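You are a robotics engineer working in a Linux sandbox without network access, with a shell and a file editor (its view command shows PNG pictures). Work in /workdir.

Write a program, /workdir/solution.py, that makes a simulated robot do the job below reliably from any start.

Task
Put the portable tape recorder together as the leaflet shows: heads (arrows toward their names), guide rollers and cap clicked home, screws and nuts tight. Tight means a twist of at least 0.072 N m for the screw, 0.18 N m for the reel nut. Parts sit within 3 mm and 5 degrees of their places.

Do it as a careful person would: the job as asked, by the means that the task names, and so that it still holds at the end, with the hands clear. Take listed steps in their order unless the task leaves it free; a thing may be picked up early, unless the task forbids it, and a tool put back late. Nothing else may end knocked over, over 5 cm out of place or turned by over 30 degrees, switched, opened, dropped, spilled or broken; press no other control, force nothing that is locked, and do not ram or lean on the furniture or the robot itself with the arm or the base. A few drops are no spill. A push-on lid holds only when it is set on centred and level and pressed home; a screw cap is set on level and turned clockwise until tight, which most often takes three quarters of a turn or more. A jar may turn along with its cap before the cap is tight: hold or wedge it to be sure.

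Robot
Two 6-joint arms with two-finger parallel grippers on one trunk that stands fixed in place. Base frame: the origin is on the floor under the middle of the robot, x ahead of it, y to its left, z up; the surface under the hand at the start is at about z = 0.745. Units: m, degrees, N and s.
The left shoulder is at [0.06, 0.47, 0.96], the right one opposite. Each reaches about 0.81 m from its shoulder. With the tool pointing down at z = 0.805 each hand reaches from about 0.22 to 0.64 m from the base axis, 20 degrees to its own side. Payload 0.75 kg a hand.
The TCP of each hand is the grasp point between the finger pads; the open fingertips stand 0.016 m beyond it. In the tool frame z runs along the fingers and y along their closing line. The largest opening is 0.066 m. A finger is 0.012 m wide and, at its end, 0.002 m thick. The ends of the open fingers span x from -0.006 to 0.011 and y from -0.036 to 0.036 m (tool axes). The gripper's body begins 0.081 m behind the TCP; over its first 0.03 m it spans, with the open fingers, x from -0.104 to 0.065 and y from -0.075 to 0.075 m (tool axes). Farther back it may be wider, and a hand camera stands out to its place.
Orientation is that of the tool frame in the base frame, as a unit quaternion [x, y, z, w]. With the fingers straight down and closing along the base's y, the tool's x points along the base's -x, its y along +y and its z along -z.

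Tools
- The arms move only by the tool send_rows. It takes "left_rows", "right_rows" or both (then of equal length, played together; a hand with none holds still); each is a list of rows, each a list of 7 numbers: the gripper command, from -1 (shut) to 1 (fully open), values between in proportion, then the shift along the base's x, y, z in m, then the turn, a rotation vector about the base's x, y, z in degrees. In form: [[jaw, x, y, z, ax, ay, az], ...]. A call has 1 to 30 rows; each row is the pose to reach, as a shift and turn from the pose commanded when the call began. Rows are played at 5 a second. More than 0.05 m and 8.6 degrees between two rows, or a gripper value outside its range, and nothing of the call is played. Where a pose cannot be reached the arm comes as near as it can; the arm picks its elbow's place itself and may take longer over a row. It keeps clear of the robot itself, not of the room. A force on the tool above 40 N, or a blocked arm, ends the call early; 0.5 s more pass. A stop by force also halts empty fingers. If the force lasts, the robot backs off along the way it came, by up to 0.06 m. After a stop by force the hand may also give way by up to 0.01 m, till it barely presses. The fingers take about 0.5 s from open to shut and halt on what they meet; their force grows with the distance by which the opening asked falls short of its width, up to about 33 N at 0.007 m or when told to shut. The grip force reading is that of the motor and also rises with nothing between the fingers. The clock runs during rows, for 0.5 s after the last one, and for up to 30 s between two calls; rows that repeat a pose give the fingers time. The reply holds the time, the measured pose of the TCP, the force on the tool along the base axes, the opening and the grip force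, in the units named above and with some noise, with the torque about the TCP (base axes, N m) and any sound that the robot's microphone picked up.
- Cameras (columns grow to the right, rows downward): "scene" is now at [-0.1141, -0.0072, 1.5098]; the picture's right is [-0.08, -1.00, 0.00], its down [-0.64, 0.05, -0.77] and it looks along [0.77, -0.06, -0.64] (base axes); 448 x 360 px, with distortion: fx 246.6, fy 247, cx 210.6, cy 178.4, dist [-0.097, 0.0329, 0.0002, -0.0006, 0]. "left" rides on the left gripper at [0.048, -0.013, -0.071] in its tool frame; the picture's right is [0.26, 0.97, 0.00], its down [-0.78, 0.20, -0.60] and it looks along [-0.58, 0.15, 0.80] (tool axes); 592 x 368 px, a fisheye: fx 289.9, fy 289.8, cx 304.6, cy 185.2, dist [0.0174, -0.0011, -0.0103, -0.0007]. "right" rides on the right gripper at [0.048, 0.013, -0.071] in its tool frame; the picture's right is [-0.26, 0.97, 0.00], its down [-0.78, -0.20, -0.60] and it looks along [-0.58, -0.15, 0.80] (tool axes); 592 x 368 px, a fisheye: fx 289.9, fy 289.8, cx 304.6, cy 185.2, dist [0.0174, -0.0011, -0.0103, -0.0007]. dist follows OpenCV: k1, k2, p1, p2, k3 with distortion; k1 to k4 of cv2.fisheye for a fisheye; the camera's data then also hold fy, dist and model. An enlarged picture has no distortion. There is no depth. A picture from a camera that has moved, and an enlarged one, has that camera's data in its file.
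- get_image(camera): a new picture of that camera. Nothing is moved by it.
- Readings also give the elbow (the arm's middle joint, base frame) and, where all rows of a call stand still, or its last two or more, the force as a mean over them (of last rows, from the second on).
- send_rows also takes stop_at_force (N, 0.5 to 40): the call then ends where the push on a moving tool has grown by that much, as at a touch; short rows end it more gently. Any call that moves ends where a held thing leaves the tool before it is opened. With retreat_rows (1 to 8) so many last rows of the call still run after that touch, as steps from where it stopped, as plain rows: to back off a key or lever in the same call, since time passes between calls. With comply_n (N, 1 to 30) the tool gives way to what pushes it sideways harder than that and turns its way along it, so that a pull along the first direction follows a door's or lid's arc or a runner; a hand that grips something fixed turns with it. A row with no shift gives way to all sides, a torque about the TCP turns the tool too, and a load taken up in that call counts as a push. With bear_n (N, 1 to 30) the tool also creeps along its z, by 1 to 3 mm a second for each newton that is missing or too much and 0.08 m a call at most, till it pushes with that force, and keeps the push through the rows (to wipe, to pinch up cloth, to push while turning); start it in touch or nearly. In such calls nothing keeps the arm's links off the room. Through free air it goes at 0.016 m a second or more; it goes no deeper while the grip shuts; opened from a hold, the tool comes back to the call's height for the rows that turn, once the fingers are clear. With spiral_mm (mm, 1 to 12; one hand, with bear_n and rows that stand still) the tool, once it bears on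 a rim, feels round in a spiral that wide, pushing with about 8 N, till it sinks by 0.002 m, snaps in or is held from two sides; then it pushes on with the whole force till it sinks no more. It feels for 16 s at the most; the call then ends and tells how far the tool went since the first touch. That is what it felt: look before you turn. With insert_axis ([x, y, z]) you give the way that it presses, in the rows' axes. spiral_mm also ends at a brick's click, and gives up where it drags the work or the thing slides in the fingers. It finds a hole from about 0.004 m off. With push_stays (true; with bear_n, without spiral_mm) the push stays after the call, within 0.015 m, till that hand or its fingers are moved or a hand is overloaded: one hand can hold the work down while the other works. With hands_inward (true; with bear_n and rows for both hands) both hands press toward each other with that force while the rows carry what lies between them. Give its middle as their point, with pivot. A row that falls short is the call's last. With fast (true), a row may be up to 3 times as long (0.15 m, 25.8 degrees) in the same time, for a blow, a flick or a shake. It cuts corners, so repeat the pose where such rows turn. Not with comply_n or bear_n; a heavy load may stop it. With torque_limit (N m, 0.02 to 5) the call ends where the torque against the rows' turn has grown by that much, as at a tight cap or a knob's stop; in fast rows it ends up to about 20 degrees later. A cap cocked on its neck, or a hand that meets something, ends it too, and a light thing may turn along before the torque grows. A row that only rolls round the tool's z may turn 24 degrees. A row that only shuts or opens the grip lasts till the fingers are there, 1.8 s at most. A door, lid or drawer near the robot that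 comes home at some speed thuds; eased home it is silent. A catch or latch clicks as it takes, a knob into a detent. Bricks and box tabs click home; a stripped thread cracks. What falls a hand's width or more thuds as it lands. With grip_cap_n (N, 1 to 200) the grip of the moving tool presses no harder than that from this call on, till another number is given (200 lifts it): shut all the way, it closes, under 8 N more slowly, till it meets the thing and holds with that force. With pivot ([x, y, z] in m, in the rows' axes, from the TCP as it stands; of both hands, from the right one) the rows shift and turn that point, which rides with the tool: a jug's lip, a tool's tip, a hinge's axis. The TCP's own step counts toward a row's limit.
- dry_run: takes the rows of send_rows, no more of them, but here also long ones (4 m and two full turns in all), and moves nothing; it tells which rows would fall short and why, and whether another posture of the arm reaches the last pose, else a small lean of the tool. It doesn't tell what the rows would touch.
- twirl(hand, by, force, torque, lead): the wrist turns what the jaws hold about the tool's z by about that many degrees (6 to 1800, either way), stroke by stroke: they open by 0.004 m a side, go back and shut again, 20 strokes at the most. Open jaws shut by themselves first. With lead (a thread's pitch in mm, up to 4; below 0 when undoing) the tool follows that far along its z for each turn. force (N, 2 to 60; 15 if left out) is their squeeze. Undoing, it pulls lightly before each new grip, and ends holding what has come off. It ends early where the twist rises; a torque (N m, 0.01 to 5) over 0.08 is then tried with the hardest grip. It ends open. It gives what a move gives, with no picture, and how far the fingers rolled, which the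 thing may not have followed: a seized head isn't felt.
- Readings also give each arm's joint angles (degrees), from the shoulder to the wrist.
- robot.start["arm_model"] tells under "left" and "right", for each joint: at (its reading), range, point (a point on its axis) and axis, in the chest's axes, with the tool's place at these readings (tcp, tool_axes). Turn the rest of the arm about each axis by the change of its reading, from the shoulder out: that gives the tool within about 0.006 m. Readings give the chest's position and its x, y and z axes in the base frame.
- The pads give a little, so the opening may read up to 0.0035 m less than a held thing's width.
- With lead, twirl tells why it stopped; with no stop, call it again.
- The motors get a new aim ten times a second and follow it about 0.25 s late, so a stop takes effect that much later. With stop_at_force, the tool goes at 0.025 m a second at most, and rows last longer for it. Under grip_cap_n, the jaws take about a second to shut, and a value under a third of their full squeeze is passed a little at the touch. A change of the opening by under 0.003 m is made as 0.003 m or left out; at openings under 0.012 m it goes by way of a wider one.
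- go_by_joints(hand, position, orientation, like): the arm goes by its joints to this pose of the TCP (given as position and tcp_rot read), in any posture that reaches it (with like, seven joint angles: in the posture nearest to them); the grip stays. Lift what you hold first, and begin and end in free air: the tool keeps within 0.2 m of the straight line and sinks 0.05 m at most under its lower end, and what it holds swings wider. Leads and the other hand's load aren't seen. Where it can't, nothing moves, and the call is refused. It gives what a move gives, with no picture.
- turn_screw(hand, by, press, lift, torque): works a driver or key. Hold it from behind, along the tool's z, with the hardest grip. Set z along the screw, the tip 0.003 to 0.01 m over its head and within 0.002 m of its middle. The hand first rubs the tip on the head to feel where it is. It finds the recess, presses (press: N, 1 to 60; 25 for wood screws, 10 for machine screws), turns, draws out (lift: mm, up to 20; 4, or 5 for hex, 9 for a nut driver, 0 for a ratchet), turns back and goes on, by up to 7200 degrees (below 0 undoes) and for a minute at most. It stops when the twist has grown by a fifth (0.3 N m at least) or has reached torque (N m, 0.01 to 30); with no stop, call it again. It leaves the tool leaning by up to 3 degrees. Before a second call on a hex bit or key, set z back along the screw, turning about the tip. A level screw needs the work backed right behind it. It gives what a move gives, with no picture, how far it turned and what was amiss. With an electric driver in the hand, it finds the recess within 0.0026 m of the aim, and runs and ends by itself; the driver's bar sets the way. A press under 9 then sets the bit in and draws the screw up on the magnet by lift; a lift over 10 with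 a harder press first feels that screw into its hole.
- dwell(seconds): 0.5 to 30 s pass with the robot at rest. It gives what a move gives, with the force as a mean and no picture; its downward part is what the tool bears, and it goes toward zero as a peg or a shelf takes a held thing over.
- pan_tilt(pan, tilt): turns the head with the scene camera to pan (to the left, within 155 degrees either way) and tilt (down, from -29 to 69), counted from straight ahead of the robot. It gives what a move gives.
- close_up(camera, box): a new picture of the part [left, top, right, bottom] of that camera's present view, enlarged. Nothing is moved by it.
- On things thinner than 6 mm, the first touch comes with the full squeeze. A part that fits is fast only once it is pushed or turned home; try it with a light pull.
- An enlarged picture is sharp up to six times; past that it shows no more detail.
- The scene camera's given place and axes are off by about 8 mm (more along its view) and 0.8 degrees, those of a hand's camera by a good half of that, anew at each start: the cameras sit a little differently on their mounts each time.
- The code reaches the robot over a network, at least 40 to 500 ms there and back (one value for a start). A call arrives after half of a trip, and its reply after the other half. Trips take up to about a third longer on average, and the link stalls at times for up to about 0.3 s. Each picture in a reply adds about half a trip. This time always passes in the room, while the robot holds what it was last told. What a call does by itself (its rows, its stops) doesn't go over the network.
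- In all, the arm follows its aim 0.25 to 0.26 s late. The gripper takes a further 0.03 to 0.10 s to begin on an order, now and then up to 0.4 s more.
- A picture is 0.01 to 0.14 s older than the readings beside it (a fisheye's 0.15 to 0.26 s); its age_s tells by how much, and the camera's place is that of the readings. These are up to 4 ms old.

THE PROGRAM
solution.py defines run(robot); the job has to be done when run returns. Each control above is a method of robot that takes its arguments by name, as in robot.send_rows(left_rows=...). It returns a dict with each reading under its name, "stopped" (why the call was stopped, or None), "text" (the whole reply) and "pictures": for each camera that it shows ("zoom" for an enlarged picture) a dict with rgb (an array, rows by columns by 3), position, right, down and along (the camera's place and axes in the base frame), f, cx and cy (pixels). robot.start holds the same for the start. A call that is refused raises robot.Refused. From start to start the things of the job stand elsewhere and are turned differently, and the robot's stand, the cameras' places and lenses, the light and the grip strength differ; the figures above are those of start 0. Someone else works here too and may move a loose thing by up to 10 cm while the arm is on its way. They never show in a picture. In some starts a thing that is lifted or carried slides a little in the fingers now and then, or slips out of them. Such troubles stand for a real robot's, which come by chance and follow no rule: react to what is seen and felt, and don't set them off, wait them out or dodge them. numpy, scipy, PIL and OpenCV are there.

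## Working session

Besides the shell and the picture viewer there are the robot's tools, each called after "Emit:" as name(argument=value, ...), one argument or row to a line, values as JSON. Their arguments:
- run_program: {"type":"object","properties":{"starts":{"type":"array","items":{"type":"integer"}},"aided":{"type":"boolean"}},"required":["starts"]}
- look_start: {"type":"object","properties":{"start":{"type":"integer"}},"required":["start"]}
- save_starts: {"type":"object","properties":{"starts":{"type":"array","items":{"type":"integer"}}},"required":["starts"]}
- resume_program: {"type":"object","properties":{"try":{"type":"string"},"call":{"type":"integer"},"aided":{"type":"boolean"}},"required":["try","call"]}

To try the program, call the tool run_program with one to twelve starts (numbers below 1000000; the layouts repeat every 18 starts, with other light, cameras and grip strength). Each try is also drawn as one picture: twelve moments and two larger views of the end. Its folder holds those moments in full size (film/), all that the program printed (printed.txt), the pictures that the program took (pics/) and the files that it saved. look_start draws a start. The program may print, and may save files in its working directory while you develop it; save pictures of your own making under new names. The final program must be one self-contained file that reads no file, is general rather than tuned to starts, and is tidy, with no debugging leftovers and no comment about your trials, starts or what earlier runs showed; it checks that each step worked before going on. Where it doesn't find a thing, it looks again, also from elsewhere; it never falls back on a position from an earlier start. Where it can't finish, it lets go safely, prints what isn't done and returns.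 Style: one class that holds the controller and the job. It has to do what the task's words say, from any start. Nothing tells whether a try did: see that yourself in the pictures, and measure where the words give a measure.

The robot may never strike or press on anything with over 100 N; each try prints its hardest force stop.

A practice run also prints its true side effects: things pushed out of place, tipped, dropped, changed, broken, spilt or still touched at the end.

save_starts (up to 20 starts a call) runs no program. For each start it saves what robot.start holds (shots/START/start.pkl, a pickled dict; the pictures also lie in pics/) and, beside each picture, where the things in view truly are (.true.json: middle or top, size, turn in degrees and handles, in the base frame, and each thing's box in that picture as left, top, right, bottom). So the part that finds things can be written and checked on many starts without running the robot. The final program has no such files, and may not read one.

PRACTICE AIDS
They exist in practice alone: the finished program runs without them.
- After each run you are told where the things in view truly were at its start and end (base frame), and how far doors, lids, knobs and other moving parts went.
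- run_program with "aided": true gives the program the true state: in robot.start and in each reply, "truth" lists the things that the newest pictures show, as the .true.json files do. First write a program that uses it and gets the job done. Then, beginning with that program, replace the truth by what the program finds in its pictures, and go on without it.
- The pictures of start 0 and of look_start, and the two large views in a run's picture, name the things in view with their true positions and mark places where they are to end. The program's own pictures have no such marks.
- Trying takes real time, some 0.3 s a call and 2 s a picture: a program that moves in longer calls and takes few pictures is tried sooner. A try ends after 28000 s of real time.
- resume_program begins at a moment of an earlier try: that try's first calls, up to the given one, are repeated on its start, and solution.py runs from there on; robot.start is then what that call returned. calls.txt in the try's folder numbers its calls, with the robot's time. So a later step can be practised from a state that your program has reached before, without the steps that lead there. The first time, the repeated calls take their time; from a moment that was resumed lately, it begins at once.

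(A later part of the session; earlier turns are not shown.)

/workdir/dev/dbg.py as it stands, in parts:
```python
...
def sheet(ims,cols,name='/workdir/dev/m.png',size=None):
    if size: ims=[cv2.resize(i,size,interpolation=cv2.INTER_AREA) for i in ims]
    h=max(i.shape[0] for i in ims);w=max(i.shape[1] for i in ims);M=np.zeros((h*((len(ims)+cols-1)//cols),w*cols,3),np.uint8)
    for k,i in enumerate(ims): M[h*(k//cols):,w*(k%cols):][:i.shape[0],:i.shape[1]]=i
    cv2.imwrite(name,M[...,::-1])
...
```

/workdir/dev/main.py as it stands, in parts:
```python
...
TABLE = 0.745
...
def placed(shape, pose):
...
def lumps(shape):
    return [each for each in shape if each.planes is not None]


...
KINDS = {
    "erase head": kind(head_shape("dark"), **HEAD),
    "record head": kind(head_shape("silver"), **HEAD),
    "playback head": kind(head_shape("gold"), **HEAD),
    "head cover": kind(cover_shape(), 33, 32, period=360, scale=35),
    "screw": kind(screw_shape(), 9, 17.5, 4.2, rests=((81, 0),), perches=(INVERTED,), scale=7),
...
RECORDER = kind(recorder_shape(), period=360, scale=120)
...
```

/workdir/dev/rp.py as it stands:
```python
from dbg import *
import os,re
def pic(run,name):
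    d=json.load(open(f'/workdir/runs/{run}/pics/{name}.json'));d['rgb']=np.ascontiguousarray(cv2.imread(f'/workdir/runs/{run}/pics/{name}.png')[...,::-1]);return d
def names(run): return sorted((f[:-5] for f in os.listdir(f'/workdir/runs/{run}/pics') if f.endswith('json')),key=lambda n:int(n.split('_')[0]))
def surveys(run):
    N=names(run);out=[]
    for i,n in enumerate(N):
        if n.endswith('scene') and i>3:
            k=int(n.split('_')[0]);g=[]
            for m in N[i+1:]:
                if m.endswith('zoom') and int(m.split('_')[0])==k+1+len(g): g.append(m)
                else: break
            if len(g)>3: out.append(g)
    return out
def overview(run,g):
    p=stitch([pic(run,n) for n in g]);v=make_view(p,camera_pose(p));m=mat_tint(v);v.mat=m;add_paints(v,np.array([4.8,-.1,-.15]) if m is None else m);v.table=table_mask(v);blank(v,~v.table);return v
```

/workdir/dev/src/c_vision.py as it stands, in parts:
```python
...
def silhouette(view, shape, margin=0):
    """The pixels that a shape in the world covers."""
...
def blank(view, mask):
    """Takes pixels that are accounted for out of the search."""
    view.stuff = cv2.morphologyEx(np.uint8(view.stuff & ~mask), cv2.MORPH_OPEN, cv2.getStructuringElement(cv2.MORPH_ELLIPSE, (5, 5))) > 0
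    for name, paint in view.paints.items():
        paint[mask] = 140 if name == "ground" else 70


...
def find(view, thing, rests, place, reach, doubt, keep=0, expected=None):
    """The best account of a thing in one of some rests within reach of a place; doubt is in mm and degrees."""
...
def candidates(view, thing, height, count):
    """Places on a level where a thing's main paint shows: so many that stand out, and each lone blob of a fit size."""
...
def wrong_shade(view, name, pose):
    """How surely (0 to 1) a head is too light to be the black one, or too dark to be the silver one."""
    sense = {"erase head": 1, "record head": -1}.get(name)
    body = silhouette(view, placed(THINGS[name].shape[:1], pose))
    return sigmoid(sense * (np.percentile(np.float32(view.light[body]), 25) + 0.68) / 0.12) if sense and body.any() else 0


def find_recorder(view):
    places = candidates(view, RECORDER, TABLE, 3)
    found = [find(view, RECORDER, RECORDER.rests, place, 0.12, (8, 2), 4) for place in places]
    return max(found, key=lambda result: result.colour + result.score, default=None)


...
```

```bash
cd /workdir/dev; cat > t298c.py <<'E'
from rp import *
run='038_start298';S=surveys(run)
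v=overview(run,S[1]);r=find_recorder(v);blank(v,silhouette(v,placed(RECORDER.shape,r.pose),3))
_,blobs,stats,_=cv2.connectedComponentsWithStats(np.uint8(v.stuff))
for name,at in (('erase head',(.353,.04)),('record head',(.353,.04)),('playback head',(.352,.368)),('record head',(.452,.288)),('erase head',(.452,.288)),('playback head',(.678,-.23)),('capstan sleeve',(.678,-.23))):
    t=KINDS[name];print(name,[(c[:2]*1e3).round() for c in candidates(v,t,TABLE,4)])
    f=find(v,t,t.rests,np.r_[at,TABLE],.8*t.radius,((2,2,1),(.4,.4,6)));mask=silhouette(v,placed(lumps(t.shape),f.pose),3);labels,counts=np.unique(blobs[mask&v.stuff],return_counts=True)
    body=silhouette(v,placed(t.shape[:1],f.pose))
    print('   ',f.colour,f.score,counts.sum()/max(stats[labels,4].sum(),1),wrong_shade(v,name,f.pose),np.percentile(np.float32(v.light[body]),[10,25,50]))
E
python3 t298c.py
```

```text
erase head [array([ 454., -112.]), array([ 406., -161.]), array([386., 398.]), array([429., 451.]), array([425., 476.])]
    0.5922994017601013 0.633063914238129 0.09410422213769494 0.40321434 [-1.07 -0.73 -0.43]
record head [array([ 677., -234.]), array([637., 474.]), array([ 486., -203.]), array([ 484., -252.]), array([ 454., -112.]), array([448., 367.]), array([ 406., -161.]), array([386., 398.]), array([351., -15.]), array([583., 332.]), array([ 616., -187.]), array([527., 430.])]
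    0.6891633868217468 0.633063914238129 0.09410422213769494 0.59678566 [-1.07 -0.73 -0.43]
playback head [array([ 677., -234.]), array([ 486., -203.]), array([ 454., -112.]), array([448., 367.]), array([390., 158.]), array([386., 317.]), array([390., 186.]), array([386., 212.])]
    0.7634454369544983 0.5876417135179415 0.10840623811335108 0 [-0.64 -0.61 -0.56]
record head [array([ 677., -234.]), array([637., 474.]), array([ 486., -203.]), array([ 484., -252.]), array([ 454., -112.]), array([448., 367.]), array([ 406., -161.]), array([386., 398.]), array([351., -15.]), array([583., 332.]), array([ 616., -187.]), array([527., 430.])]
    0.6508578062057495 0.5235161872065295 0.06115164558290903 0.005456537 [-0.65 -0.06  0.02]
erase head [array([ 454., -112.]), array([ 406., -161.]), array([386., 398.]), array([429., 451.]), array([425., 476.])]
    0.4186069965362549 0.21436620003108134 0.050023620807306705 0.9901957 [-0.25 -0.13  0.01]
playback head [array([ 677., -234.]), array([ 486., -203.]), array([ 454., -112.]), array([448., 367.]), array([390., 158.]), array([386., 317.]), array([390., 186.]), array([386., 212.])]
    0.7714986801147461 0.3036690398301866 1.0 0 [-1.21 -0.97 -0.61]
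capstan sleeve [array([ 687., -237.]), array([ 494., -206.]), array([ 462., -113.]), array([455., 372.]), array([ 329., -263.]), array([354., 366.]), array([388., 331.]), array([388., 151.])]Traceback (most recent call last):
  File "/workdir/dev/t298c.py", line 9, in <module>
    print('   ',f.colour,f.score,counts.sum()/max(stats[labels,4].sum(),1),wrong_shade(v,name,f.pose),np.percentile(np.float32(v.light[body]),[10,25,50]))
                                                                                                      ~~~~~~~~~~~~~^^^^^^^^^^^^^^^^^^^^^^^^^^^^^^^^^^^^^^
    return _quantile_unchecked(
        a, q, axis, out, overwrite_input, method, keepdims, weights)
    return _ureduce(a,
                    func=_quantile_ureduce_func,
    ...<5 lines>...
                    overwrite_input=overwrite_input,
                    method=method)
    r = func(a, **kwargs)
    result = _quantile(arr,
                       quantiles=q,
    ...<2 lines>...
                       out=out,
                       weights=wgt)
    slices_having_nans = np.isnan(arr[-1, ...])
                                  ~~~^^^^^^^^^
IndexError: index -1 is out of bounds for axis 0 with size 0
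```

View /workdir/dev/m2.png

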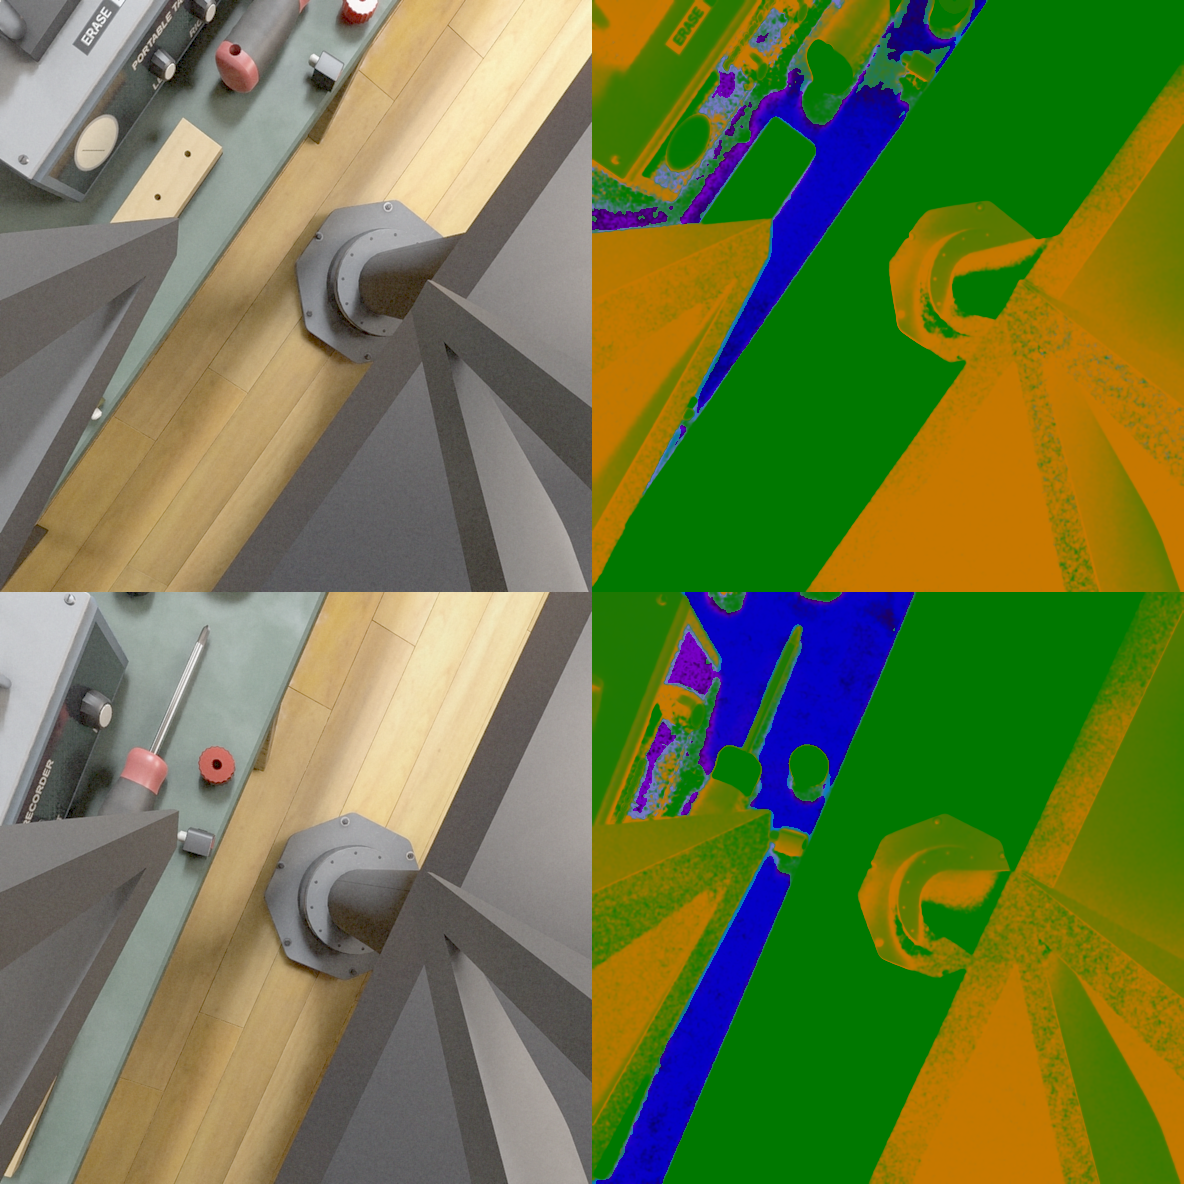

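```bash
cd /workdir/dev; cat > hv.py <<'E'
from rp import *
run=sys.argv[1];t0,t1=map(float,sys.argv[2:4]);T={int(l.split()[0]):float(l.split()[1]) for l in open(f'/workdir/runs/{run}/calls.txt')}
S={n for g in surveys(run) for n in g};ims=[]
N=[n for n in names(run) if n.endswith('zoom') and n not in S and int(n.split('_')[0])>20 and t0<T[int(n.split('_')[0])]<t1]
for n in N:
    p=pic(run,n);im=(np.sqrt(p['rgb']/255)*255).astype(np.uint8)
    if len(sys.argv)>4: im=im[100:440,130:470].copy()
    im=cv2.resize(im,(270,270),interpolation=cv2.INTER_AREA);k=int(n.split('_')[0]);cv2.putText(im,f'{k} {T[k]:.0f}s',(5,20),0,.6,(255,255,0),2);ims.append(im)
print(len(ims));sheet(ims[:49],7)
E
python3 hv.py 038_start292 560 1130 c; cp m.png m2.png; python3 hv.py 038_start295 1450 1900 c; cat ../runs/038_start295/printed.txt
```

```text
guide roller: the guide roller is not where it wasTraceback (most recent call last):
  File "/workdir/dev/hv.py", line 4, in <module>
    N=[n for n in names(run) if n.endswith('zoom') and n not in S and int(n.split('_')[0])>20 and t0<T[int(n.split('_')[0])]<t1]
                                                                                                     ~^^^^^^^^^^^^^^^^^^^^^^
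KeyError: 2250
Traceback (most recent call last):
  File "/workdir/dev/hv.py", line 4, in <module>
    N=[n for n in names(run) if n.endswith('zoom') and n not in S and int(n.split('_')[0])>20 and t0<T[int(n.split('_')[0])]<t1]
                                                                                                     ~^^^^^^^^^^^^^^^^^^^^^^
KeyError: 1503
```

```bash
cd /workdir; ls; ls dev; wc -l dev/src/*.py; cat dev/hv.py; cat dev/rp.py
```

```text
dev
pics
runs
shots
solution.py
start0
__pycache__
ba.py
base.py
build.py
bundle.py
calls.py
dbg.py
e1.py
e2.py
e3.py
ed_tmp.py
exp1.py
exp10.py
exp2.py
exp3.py
exp4.py
exp5.py
exp6.py
exp7.py
exp8.py
exp9.py
exp_old.py
fake.py
fing.pkl
full.py
harness.py
hv.py
l0.txt
l1.txt
m.png
m0.png
m2.png
m277.png
m279.png
main.py
main_035.py
main_037.py
main_038.py
mkviews.py
mont.py
pics.py
rp.py
scenes.png
src
src_029
src_030
src_031
src_033
src_034
src_035
src_037
src_038
sub.py
t158.py
t160.py
t298.py
t298b.py
t298c.py
t_80.py
t_91.py
t_99.py
t_arm.py
t_arrow.py
t_arrow2.py
t_col.py
t_cov3.py
t_cover.py
t_ctl.py
t_depth.py
t_diff.py
t_diff2.py
t_dim.py
t_ease.py
t_easef.py
t_easej.py
t_edge.py
t_edge2.py
t_fing.py
t_grip.py
t_handreg.py
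t_held.py
t_heldscrew.py
t_hit.py
t_id.py
t_id2.py
t_id3.py
t_lay.py
t_lean.py
t_ledge.py
t_ledge2.py
t_ly.py
t_map.py
t_mask.py
t_mos.py
t_one.py
t_parts.py
t_plan.py
t_pres.py
t_reach.py
t_reach2.py
t_rec.py
t_rec2.py
t_rect.py
t_reelrec.py
t_room.py
t_scr.py
t_screwmodel.py
t_screws.py
t_screws2.py
t_screwtune.py
t_seat.py
t_seat2.py
t_second.py
t_shade.py
t_shade2.py
t_side.py
t_side2.py
t_side3.py
t_side4.py
t_side5.py
t_side6.py
t_state.py
t_strokes.py
t_sum.sh
t_surv.py
t_surv2.py
t_tow.py
t_tow2.py
t_tow3.py
t_tq.py
t_wind.py
tf.py
vis.py
x_screwpic.py
x_screws3.py
x_side.py
zoom.py
   166 dev/src/a_geom.py
   283 dev/src/b_shapes.py
   537 dev/src/c_vision.py
   205 dev/src/d_plan.py
   663 dev/src/e_robot.py
   440 dev/src/f_job.py
  2294 total
from rp import *
run=sys.argv[1];t0,t1=map(float,sys.argv[2:4]);T={int(l.split()[0]):float(l.split()[1]) for l in open(f'/workdir/runs/{run}/calls.txt')}
S={n for g in surveys(run) for n in g};ims=[]
N=[n for n in names(run) if n.endswith('zoom') and n not in S and int(n.split('_')[0])>20 and t0<T[int(n.split('_')[0])]<t1]
for n in N:
    p=pic(run,n);im=(np.sqrt(p['rgb']/255)*255).astype(np.uint8)
    if len(sys.argv)>4: im=im[100:440,130:470].copy()
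    im=cv2.resize(im,(270,270),interpolation=cv2.INTER_AREA);k=int(n.split('_')[0]);cv2.putText(im,f'{k} {T[k]:.0f}s',(5,20),0,.6,(255,255,0),2);ims.append(im)
print(len(ims));sheet(ims[:49],7)
from dbg import *
import os,re
def pic(run,name):
    d=json.load(open(f'/workdir/runs/{run}/pics/{name}.json'));d['rgb']=np.ascontiguousarray(cv2.imread(f'/workdir/runs/{run}/pics/{name}.png')[...,::-1]);return d
def names(run): return sorted((f[:-5] for f in os.listdir(f'/workdir/runs/{run}/pics') if f.endswith('json')),key=lambda n:int(n.split('_')[0]))
def surveys(run):
    N=names(run);out=[]
    for i,n in enumerate(N):
        if n.endswith('scene') and i>3:
            k=int(n.split('_')[0]);g=[]
            for m in N[i+1:]:
                if m.endswith('zoom') and int(m.split('_')[0])==k+1+len(g): g.append(m)
                else: break
            if len(g)>3: out.append(g)
    return out
def overview(run,g):
    p=stitch([pic(run,n) for n in g]);v=make_view(p,camera_pose(p));m=mat_tint(v);v.mat=m;add_paints(v,np.array([4.8,-.1,-.15]) if m is None else m);v.table=table_mask(v);blank(v,~v.table);return v
```

```bash
cd /workdir; cat dev/src/f_job.py | sed -n 1,420p
```

```text
    # ---- bringing a held part onto its seat

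    def over(self, seat, goal, height):
        """The tool's pose that holds the part so high (mm) over its goal."""
        return self.recorder() @ shift(z=height) @ goal @ inv(self.held.pose)

    def aside(self, seat):
        """The shift from a seat's axis toward the hole of the loose part that has to be passed on the way there."""
        mouth = seat.pose @ shift(z=seat.clear)
        for thing in self.things:
            if thing.seat and thing.name == seat.through:
                return shift(*0.7 * (self.recorder() @ (thing.pose @ inv(thing.seat.pose) @ mouth - mouth))[:2, 3] / MM)
        return np.eye(4)

    def height_above(self, hand, goal):
        """How far (mm) the held part is above its goal."""
        return (self.tool(hand) @ self.held.pose - self.recorder() @ goal)[2, 3] / MM

    def sight_both(self, hand, seat, loose):
        view = self.look(hand)
        if not self.sight_held(view, loose):
            raise Mishap(f"the {seat.name} sits askew in the fingers")
        if self.held.kind.arrow:
            self.paint(view, hand)
            if lacks_arrow(view, self.held.kind, self.tool(hand) @ self.held.pose):
                raise Mishap(f"the {seat.name} is upside down in the fingers")
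        if not (self.sight_recorder(view) or self.sight_recorder(self.look(hand, (60, 0, 540, 368)))):
            raise Mishap("the recorder is not where it was")
        for thing in self.things:
            if thing.seat and thing.name == seat.through:
                self.measure(view, thing)

    def offer(self, hand, seat, goal):
        """Holds the part in line with its seat, just clear of the pin or hole."""
        self.travel(hand, self.over(seat, goal, seat.clear + 20))
        self.offered = SimpleNamespace(thing=self.held, seat=seat, pose=shift(z=seat.rest) @ goal, hand=hand)
        for loose, height, within in ((True, 7, 1), (False, 3, 0.5)):
            self.sight_both(hand, seat, loose)
            if np.linalg.norm(wrist_of(hand, self.over(seat, goal, seat.rest))) > SAFE_REACH + (1 if seat.through else 6) * MM:
                raise Mishap(f"the {seat.name} has turned in the fingers, and its place is now out of reach")
            self.settle(hand, self.aside(seat) @ self.over(seat, goal, seat.clear + height), within, 6)

    def ease(self, hand, seat, goal):
        """Lowers a screw or the cover by small steps and with a light touch, since a push tips the one and drags the other.
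        A screw draws the cover into line, and feels round for its hole where it is caught. False if it does not get down."""
        spots = [(0, 0), *disc(0.9, corners=6), *disc(1.6, corners=8)]
        if not seat.through:
            self.follow(hand, line(self.tool(hand), self.over(seat, goal, 22), 2))
        for _ in range(55):
            height, load = self.height_above(hand, goal), self.reply[hand + "_ft_force"][2]
            spots = spots[int(load > 3.8):]
            if height < seat.rest + (3.5 if load > 3.8 else 1.5) or not spots:
                break
            aim = shift(*spots[0]) @ (self.aside(seat) if height > seat.clear - 2 else np.eye(4)) @ self.over(seat, goal, height)
            miss = self.tip_miss(hand, aim)[:2]
            astray = np.hypot(*miss)
            step = 2.6 if seat.rest + 4 < height < seat.clear - 5 else np.clip(2 - 2 * astray, 0.4, 1.3)
            self.nudge(hand, shift(*miss * (astray < 0.4), -np.clip(4.8 - load, 0, step)) @ aim, sinking=True)
        return self.height_above(hand, goal) < seat.rest + 3.5

    def slide(self, hand, seat, goal):
        """Lowers the held part to where it rests; False if it does not get there. A part that is caught at the mouth is
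        moved in circles; farther down it is pushed harder."""
        radii, pushes, mouth = [1.2, 2.2, 3], [6, 10, 15], seat.clear - 4
        for depth in (0.5, 2.8):
            self.creep(hand, self.over(seat, goal, max(seat.clear - depth, seat.rest)), 0.6, 4)
        while (height := self.height_above(hand, goal)) > seat.rest + 1:
            self.check_grip(hand, self.held)
            self.follow(hand, line(self.over(seat, goal, height), self.over(seat, goal, max(height - 5, seat.rest - 3)), 2))
            now = self.height_above(hand, goal)
            if now > max(height - 1.5, seat.rest + 1):
                if now > mouth and radii:
                    circle = disc(radii.pop(0), corners=8)
                    spots = (*circle / 2, *circle, (0, 0))
                    self.follow(hand, [shift(*spot) @ self.over(seat, goal, now - 1) for spot in spots], pushes=3)
                elif now <= mouth and pushes:
                    self.follow(hand, [self.over(seat, goal, now - 1)] * 3, pushes=pushes.pop(0))
                else:
                    return now < seat.rest + 3.5
        return True

    def press(self, hand, most):
        """Pushes straight down ever harder, till a snap is heard."""
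        aim = self.tool(hand)
        for push in np.linspace(10, most, 5):
            if self.snapped or self.follow(hand, [aim] * 3, pushes=push - np.array([4, 2, 0])):
                break
            aim[2, 3] = self.tool(hand)[2, 3]
        self.follow(hand, [self.tool(hand)] * 2)
        return self.snapped

    def press_in(self, hand, seat, goal):
        """Presses the held part into its catch, setting it straight before each push; False if it stands on the rim."""
        for most in (26, 30, 34):
            self.sight_both(hand, seat, most > 26)
            if most > 26 and self.height_above(hand, goal) > seat.clear - 2:
                return False
            self.settle(hand, self.over(seat, goal, min(self.height_above(hand, goal), seat.rest)), 0.7, 4)
            self.held.latched = self.press(hand, most)
            if self.held.latched:
                break
        if self.held.latched and self.held.kind.arrow:
            self.sight_both(hand, seat, True)
            self.follow(hand, [self.over(seat, goal, self.height_above(hand, goal))] * 4, pushes=(4, 4, 8, 12))
        return True

    def swing(self, hand, seat, by, drop=0, push=0):
        """Turns the gripped part about its seat's axis."""
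        start, centre = self.tool(hand), (self.recorder() @ seat.pose)[:3, 3]
        shares = np.linspace(0, 1, int(abs(by) / 8) + 3)[1:]
        self.follow(hand, [shift(z=-drop * share) @ swung(start, centre, by * share) for share in shares], pushes=push)

    def retake(self, thing):
        """Lifts a part off its seat, to be put on anew."""
        stroke = self.plan_stroke(thing, self.upright(thing), abs(TURNS))
        self.clasp(thing, stroke)
        goal = thing.seat.pose @ turn("z", yaw_of(thing.pose))
        self.offered = SimpleNamespace(thing=thing, seat=thing.seat, pose=thing.pose, hand=stroke.hand)
        thing.pose, thing.seat, self.held = inv(self.tool(stroke.hand)) @ self.pose_of(thing), None, thing
        thing.pose[1, 3] -= (thing.pose @ thing.kind.holds[0])[1, 3]
        self.lift(stroke.hand, 12)
        return stroke.hand, goal

    def insert(self, seat):
        """Fetches a part and slides it onto its seat; there it is clicked in, or a nut is started on its thread."""
        hand, goal = self.retake(self.thing_on(seat)) if self.thing_on(seat) else self.fetch(seat)
        thing, gently, self.snapped = self.held, seat.name in ("head cover", "screw"), False
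        clicks = seat.task == "click" and (not thing.kind.arrow or abs(yaw_of(goal)) < 15)
        for _ in range(5 if seat.through else 3):
            self.offer(hand, seat, goal)
            if (self.ease if gently else self.slide)(hand, seat, goal) and (not clicks or self.press_in(hand, seat, goal)):
                break
            self.lift(hand, seat.clear + 5 - self.height_above(hand, goal))
        else:
            raise Mishap(f"the {seat.name} does not go onto its place")
        if not gently:
            if seat.task == "screw":
                self.swing(hand, seat, -50, 1, 4)
            self.follow(hand, [self.tool(hand)])
        self.release(hand)
        thing.pose, thing.seat = inv(self.recorder()) @ thing.pose, seat
        self.inspect(hand, thing)
        self.leg, self.offered, self.barred = None, None, []
        if not self.lodged(seat):
            raise Mishap(f"the {seat.name} stands on the rim of its hole")

    # ---- working on a part that is on its seat

    def height_of(self, thing):
        return (thing.pose - thing.seat.pose)[2, 3] / MM

    def lodged(self, seat):
        """The part on a seat, unless it is a screw that has not gone down its hole."""
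        thing = self.thing_on(seat)
        return None if thing and seat.through and self.height_of(thing) + 0.3 * tilt_of(thing.pose) > seat.rest + 3.5 else thing

    def upright(self, thing):
        """The pose in the world that a fitted part has when it stands straight on its seat."""
        yaw = yaw_of(thing.pose) * (thing.kind.period > 90)
        return self.recorder() @ thing.seat.pose @ shift(z=self.height_of(thing)) @ turn("z", yaw)

    def measure(self, view, thing):
        """Measures how a part sits on its seat; False if it does not show there."""
        part, guess, cover = thing.kind, self.upright(thing), thing.name == "head cover"
        doubts = [spread((0.5, 0.5, 2), (2, 2, 5))] * 2
        if cover:  # it has play on its pillars
            guess[:2, 3] = (self.recorder() @ thing.pose)[:2, 3]
            doubts = spread(1.3, (0.5, 0.5, 1.3)), spread(3, (1, 1, 3))
        elif thing.seat.through:
            doubts[1] = spread((1, 1, 5), 7)
        found = fit_either(self.restated(view, thing), part.shape, guess, *doubts)
        if part.arrow and not thing.latched:
            self.paint(view, view.hand)
            found = find(view, part, [np.eye(4)], guess[:3, 3], 0.002, ((1, 1, 2), (5, 5, 6)), 2)
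            if lacks_arrow(view, part, found.pose):
                return False
        pose = inv(self.recorder()) @ found.pose
        shows = (found.score > (0.25 if thing.latched else 0.42) and found.points >= 35 * cover
                 and np.linalg.norm((pose - thing.seat.pose)[:2, 3]) < (6 if cover else 4) * MM and tilt_of(pose) < 14)
        if shows and thing.seat.through:
            shows = (pose - thing.seat.pose)[2, 3] > -2.6 * MM and stands_out(view, found.pose)
        if shows:
            thing.pose = pose
        return shows

    def inspect(self, hand, thing):
        """Looks at a part on its seat. One that is not there is struck off."""
        view = self.look(hand)
        self.sight_recorder(view)
        if not self.measure(view, thing):
            self.offered = SimpleNamespace(thing=thing, seat=thing.seat, pose=thing.pose, hand=hand)
            self.things = [other for other in self.things if other is not thing]
            raise Mishap(f"the {thing.name} does not show on its place")

    def plan_stroke(self, thing, pose, penalty):
        stroke = best_stroke(thing.kind, pose, self.reliefs(thing), penalty, thing.kind.period < 90)
        if not np.isfinite(stroke.cost):
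            raise Mishap(f"the {thing.name} cannot be gripped on its place")
        return stroke

    def clasp(self, thing, stroke):
        """Grips a fitted part."""
        hand = stroke.hand
        self.travel(hand, shift(z=22) @ self.upright(thing) @ stroke.grasp, min(thing.kind.width + 9, 66))
        self.inspect(hand, thing)
        self.settle(hand, shift(z=8) @ self.upright(thing) @ stroke.grasp, 0.8)
        self.settle(hand, self.upright(thing) @ stroke.grasp, 0.7, 4)
        self.grip(hand, 0)
        self.check_grip(hand, thing)

    def unclasp(self, hand, thing):
        self.grip(hand, min(thing.kind.width + 9, 66))
        self.lift(hand, 22)
        self.inspect(hand, thing)

    def set_home(self, thing):
        """Sees that a loosely fitting part is all the way down."""
        if self.height_of(thing) > 2.5:
            stroke = self.plan_stroke(thing, self.upright(thing), abs(TURNS))
            self.clasp(thing, stroke)
            self.follow(stroke.hand, line(self.tool(stroke.hand), shift(z=-self.height_of(thing)) @ self.tool(stroke.hand), 1), pushes=6)
            thing.pose[2, 3] = thing.seat.pose[2, 3] + MM
            self.unclasp(stroke.hand, thing)
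        if self.height_of(thing) > 2.8:
            raise Mishap(f"the {thing.name} does not go all the way down")

    def aim_head(self, thing):
        """Turns a head's arrow toward its name, or as far that way as the hand can; once there, presses it home."""
        left = abs(wrapped(yaw_of(thing.pose) + TURNS))
        stroke = self.plan_stroke(thing, self.upright(thing), left / 40 + 2 * (left > 7) + abs(TURNS) / 500)
        self.clasp(thing, stroke)
        left, self.snapped = wrapped(yaw_of(thing.pose) + stroke.by), False
        by = stroke.by - left * (abs(left) < 12)
        self.swing(stroke.hand, thing.seat, by + np.sign(by), 0, 2)
        thing.pose = thing.pose @ turn("z", by)
        if abs(left) < 12 and not thing.latched and self.press(stroke.hand, 32):
            thing.latched, thing.pose[2, 3] = True, thing.seat.pose[2, 3]
        self.unclasp(stroke.hand, thing)

    def push_home(self, thing):
        """Presses on a part from above with the fingertips."""
        gap = 14 if thing.name == "guide roller" else 1
        top = shift(z=corners_of(thing.kind.shape)[:, 2].max() / MM)
        grasps = tools_for((top @ turn("z", np.arange(0, 360, 10)))[:, None], LEANS, 0.01).reshape(-1, 4, 4)
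        tools = shift(z=2) @ self.upright(thing) @ grasps
        costs = np.array([tool_costs(hand, tools, self.reliefs(), gap, push=CLICK) for hand in HANDS])
        if not np.isfinite(costs.min()):
            raise Mishap(f"the top of the {thing.name} is out of reach")
        hand, grasp, self.snapped = HANDS[costs.min(1).argmin()], grasps[costs.min(0).argmin()], False
        self.travel(hand, shift(z=20) @ self.upright(thing) @ grasp, 40)
        self.inspect(hand, thing)
        self.settle(hand, shift(z=4) @ self.upright(thing) @ grasp, 0.8, gap=gap)
        self.creep(hand, shift(z=-2) @ self.upright(thing) @ grasp, 0.8)
        if self.press(hand, 22 if thing.latched else 37):
            thing.latched, thing.pose[2, 3] = True, thing.seat.pose[2, 3]
        self.lift(hand, 22)
        self.grip(hand, 40)
        self.inspect(hand, thing)

    def click(self, thing):
        """Sees that a part is clicked home, and that a head's arrow points at its name. A part that stays down after
        two of the hardest pushes is home, even if its snap was not heard."""
        head, twists, pushes = thing.kind.arrow, 0, 0
        while twists + pushes < 6:
            askew = abs(wrapped(yaw_of(thing.pose))) * head
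            thing.latched |= pushes > 1 and askew < 10 and self.height_of(thing) < 1.5
            aimed = askew < (2.5 if twists < 2 else 4)
            if thing.latched and aimed and (pushes or head * tilt_of(thing.pose) < 2):
                return
            if thing.latched and not aimed or head and not thing.latched and (askew > 10 or twists < pushes):
                self.aim_head(thing)
                twists += 1
            else:
                self.push_home(thing)
                pushes += 1
        raise Mishap(f"the {thing.name} does not click home")

    def tighten(self, thing):
        """Turns a screw or nut clockwise, stroke by stroke, till it withstands ever more twist three times running, or till
        it has been turned on well past the length of its thread, with the fingers slipping on it."""
        seat, (lowest, twist) = thing.seat, THREADS[thing.name]
        penalty = np.where(TURNS < 0, 200 / abs(TURNS + 0.01), np.inf)
        stroke = self.plan_stroke(thing, shift(z=lowest + 0.7) @ self.recorder() @ seat.pose, penalty)
        hand, angles = stroke.hand, np.linspace(0, stroke.by, 2 * int(-stroke.by / 16) + 3)

        def tool(angle, up=0):
            return shift(z=up + max(lowest - self.height_of(thing), 0)) @ self.upright(thing) @ turn("z", angle) @ stroke.grasp

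        self.clasp(thing, stroke)
        advance, left, streak, withstood = -stroke.by / 360 * seat.pitch, seat.rest + 2, 0, False
        for count in itertools.count(1):
            left = min(left, self.height_of(thing) + 2.5)
            thing.pose[2, 3] -= np.clip(self.height_of(thing), 0, advance) * MM
            path = [tool(angle) for angle in angles]
            stopped = self.follow(hand, path[1:], 0, pushes=2, torque_limit=twist + 0.025 * streak) or ""
            reached = np.argmin([np.linalg.norm(apart(each, self.tool(hand))[3:]) for each in path])
            streak = (streak + 1) * ("torque" in stopped and self.height_of(thing) < 1.5)
            withstood |= streak > 0
            if self.holds(hand, thing):
                left -= advance
            elif stopped and self.height_of(thing) < 0.7 and reached > len(path) / 2:
                left -= advance / 2
            if left < 0 or streak > 2 or count * advance > seat.rest + 5 or not self.lodged(seat):
                break
            self.glide(hand, [tool(angle, 5) for angle in angles[reached::-2]] + [tool(0, 3)] * 2, thing.kind.width + 12, fast=True)
            if count % 4 == 0:
                self.inspect(hand, thing)
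            self.creep(hand, tool(0), 1, 3)
        self.unclasp(hand, thing)
        if self.height_of(thing) > 2 or not withstood and (left > 0 or thing.name == "reel nut"):
            raise Mishap(f"the {thing.name} is not tight yet")

    # ---- bringing the recorder within reach

    def berth(self):
        """A pose nearer to the robot and square to it, to which only loose parts are in the recorder's way; None if there is none."""
        here = self.recorder()
        fixed = [body for thing in self.things if thing.name in CLUTTER for body in placed(thing.kind.shape, thing.pose)]
        relief, way = reliefs_of(self.floor, fixed)[1], -unit(here[:2, 3])
        for length in np.arange(np.clip(np.hypot(*here[:2, 3]) / MM - 520, 25, 130), 5, -5):
            berth = shift(*way * length) @ here @ turn("z", -wrapped(yaw_of(here), 90))
            outline = carry(berth, level(np.vstack([np.linspace((-150, y), (150, y), 60) for y in (-117, 105)]), 0))
            if np.percentile(heights_at(relief, outline), 90) < TABLE + 3 * MM:
                return berth
        return None

    def clear_way(self, berth):
        """Sets aside the parts that the recorder would run into, or come too near to."""
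        case = np.vstack([level(oblong(-150, 150, -117, 105), z) for z in (-69, 4)])
        swept = lump(np.vstack([carry(self.recorder(), case), carry(berth, case)]))
        arrived = reliefs_of(self.floor * 0, placed(RECORDER.shape, shift(x=-20) @ berth))[2]
        for thing in [thing for thing in self.things if thing.name in KINDS and not thing.seat]:
            if heights_at(arrived, carry(thing.pose, footprint(thing.kind))).any():
                self.set_aside(thing, swept)

    def tow(self, berth):
        """Draws the recorder along the table with both hands, by a pair of its pins."""
        pins = pin_grasps(self.recorder(), self.reliefs())
        if not np.isfinite(pins.cost):
            raise Mishap("the recorder's pins are out of reach")
        for hand, grasp in pins.grasps.items():
            self.travel(hand, shift(z=30) @ self.recorder() @ grasp, 24, hand == HANDS[0])
            self.sight_recorder(self.look(hand))
            self.settle(hand, self.recorder() @ grasp, 1, 5)
            self.grip(hand, 0)
            if self.gap(hand) < 2:
                raise Mishap("the pin is not between the fingers")
        ways = {hand: ((berth - self.recorder()) @ grasp)[:3, 3] for hand, grasp in pins.grasps.items()}
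        self.play({hand: [frame(origin=share * (way + TOW_LAG * unit(way))) @ tool_at(hand, self.arms[hand].aim)
                          for share in np.linspace(0, 1, 31)[1:]] for hand, way in ways.items()})
        for hand in HANDS:
            self.follow(hand, [self.tool(hand)])
        for hand in HANDS:
            self.grip(hand, 24)
            self.lift(hand, 35)

    def draw_nearer(self):
        """Brings the recorder's seats within easy reach, as far as there is room."""
        for _ in range(4):
            berth = None if within_reach(self.recorder(), self.floor) else self.berth()
            if berth is None:
                break
            self.clear_way(berth)
            self.tow(berth)
            self.survey()
        self.moored = True

    # ---- the job

    def next_seat(self):
        """The first seat in the leaflet's order that needs work. Screws and nuts are started in pairs, then tightened."""
        for step in LEAFLET:
            unfinished = [seat for seat in step if not (self.thing_on(seat) and self.thing_on(seat).done)]
            if unfinished:
                return min(unfinished, key=lambda seat: seat.task == "screw" and bool(self.lodged(seat)))
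        return None

    def advance(self, seat):
        thing = self.lodged(seat)
        if thing:
            {"set": self.set_home, "click": self.click, "screw": self.tighten}[seat.task](thing)
            thing.done = True
        elif self.moored:
            self.insert(seat)
        else:
            self.draw_nearer()

    def let_go(self):
        """Puts what is held back where it was taken, and opens and raises the hands."""
        if self.held and self.leg and self.holds(self.leg.hand, self.held):
            with suppress(Mishap):
                self.lift(self.leg.hand, 40)
                self.put_down(self.leg.hand, self.leg.start)
                self.offered = None
        self.things, self.held = [thing for thing in self.things if thing is not self.held], None
        for hand in HANDS:
            if not self.arms[hand].parked:
                self.grip(hand, min(self.gap(hand) + 10, 66))
                self.follow(hand, line(self.tool(hand), shift(z=30) @ self.tool(hand), 7))

    def recover(self):
        """Frees the hands and takes stock. A part that was lost over its seat may have landed on it."""
        self.let_go()
        self.barred += [self.leg] * bool(self.leg)
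        offered, self.offered, self.leg = self.offered, None, None
        if offered:
            thing = offered.thing
            thing.seat, thing.pose = offered.seat, offered.pose
            self.things = [other for other in self.things if other is not thing] + [thing]
            with suppress(Mishap):
                self.hover(offered.hand, self.pose_of(thing)[:3, 3], backs=(70, 100))
                self.inspect(offered.hand, thing)
            self.offered = None
        self.survey()

    def run(self):
        """Works through the leaflet. After a mishap it takes stock and goes on from what it then finds."""
        self.reply = self.robot.pan_tilt(pan=0, tilt=48)
        mishaps, shaken = Counter(), True
```

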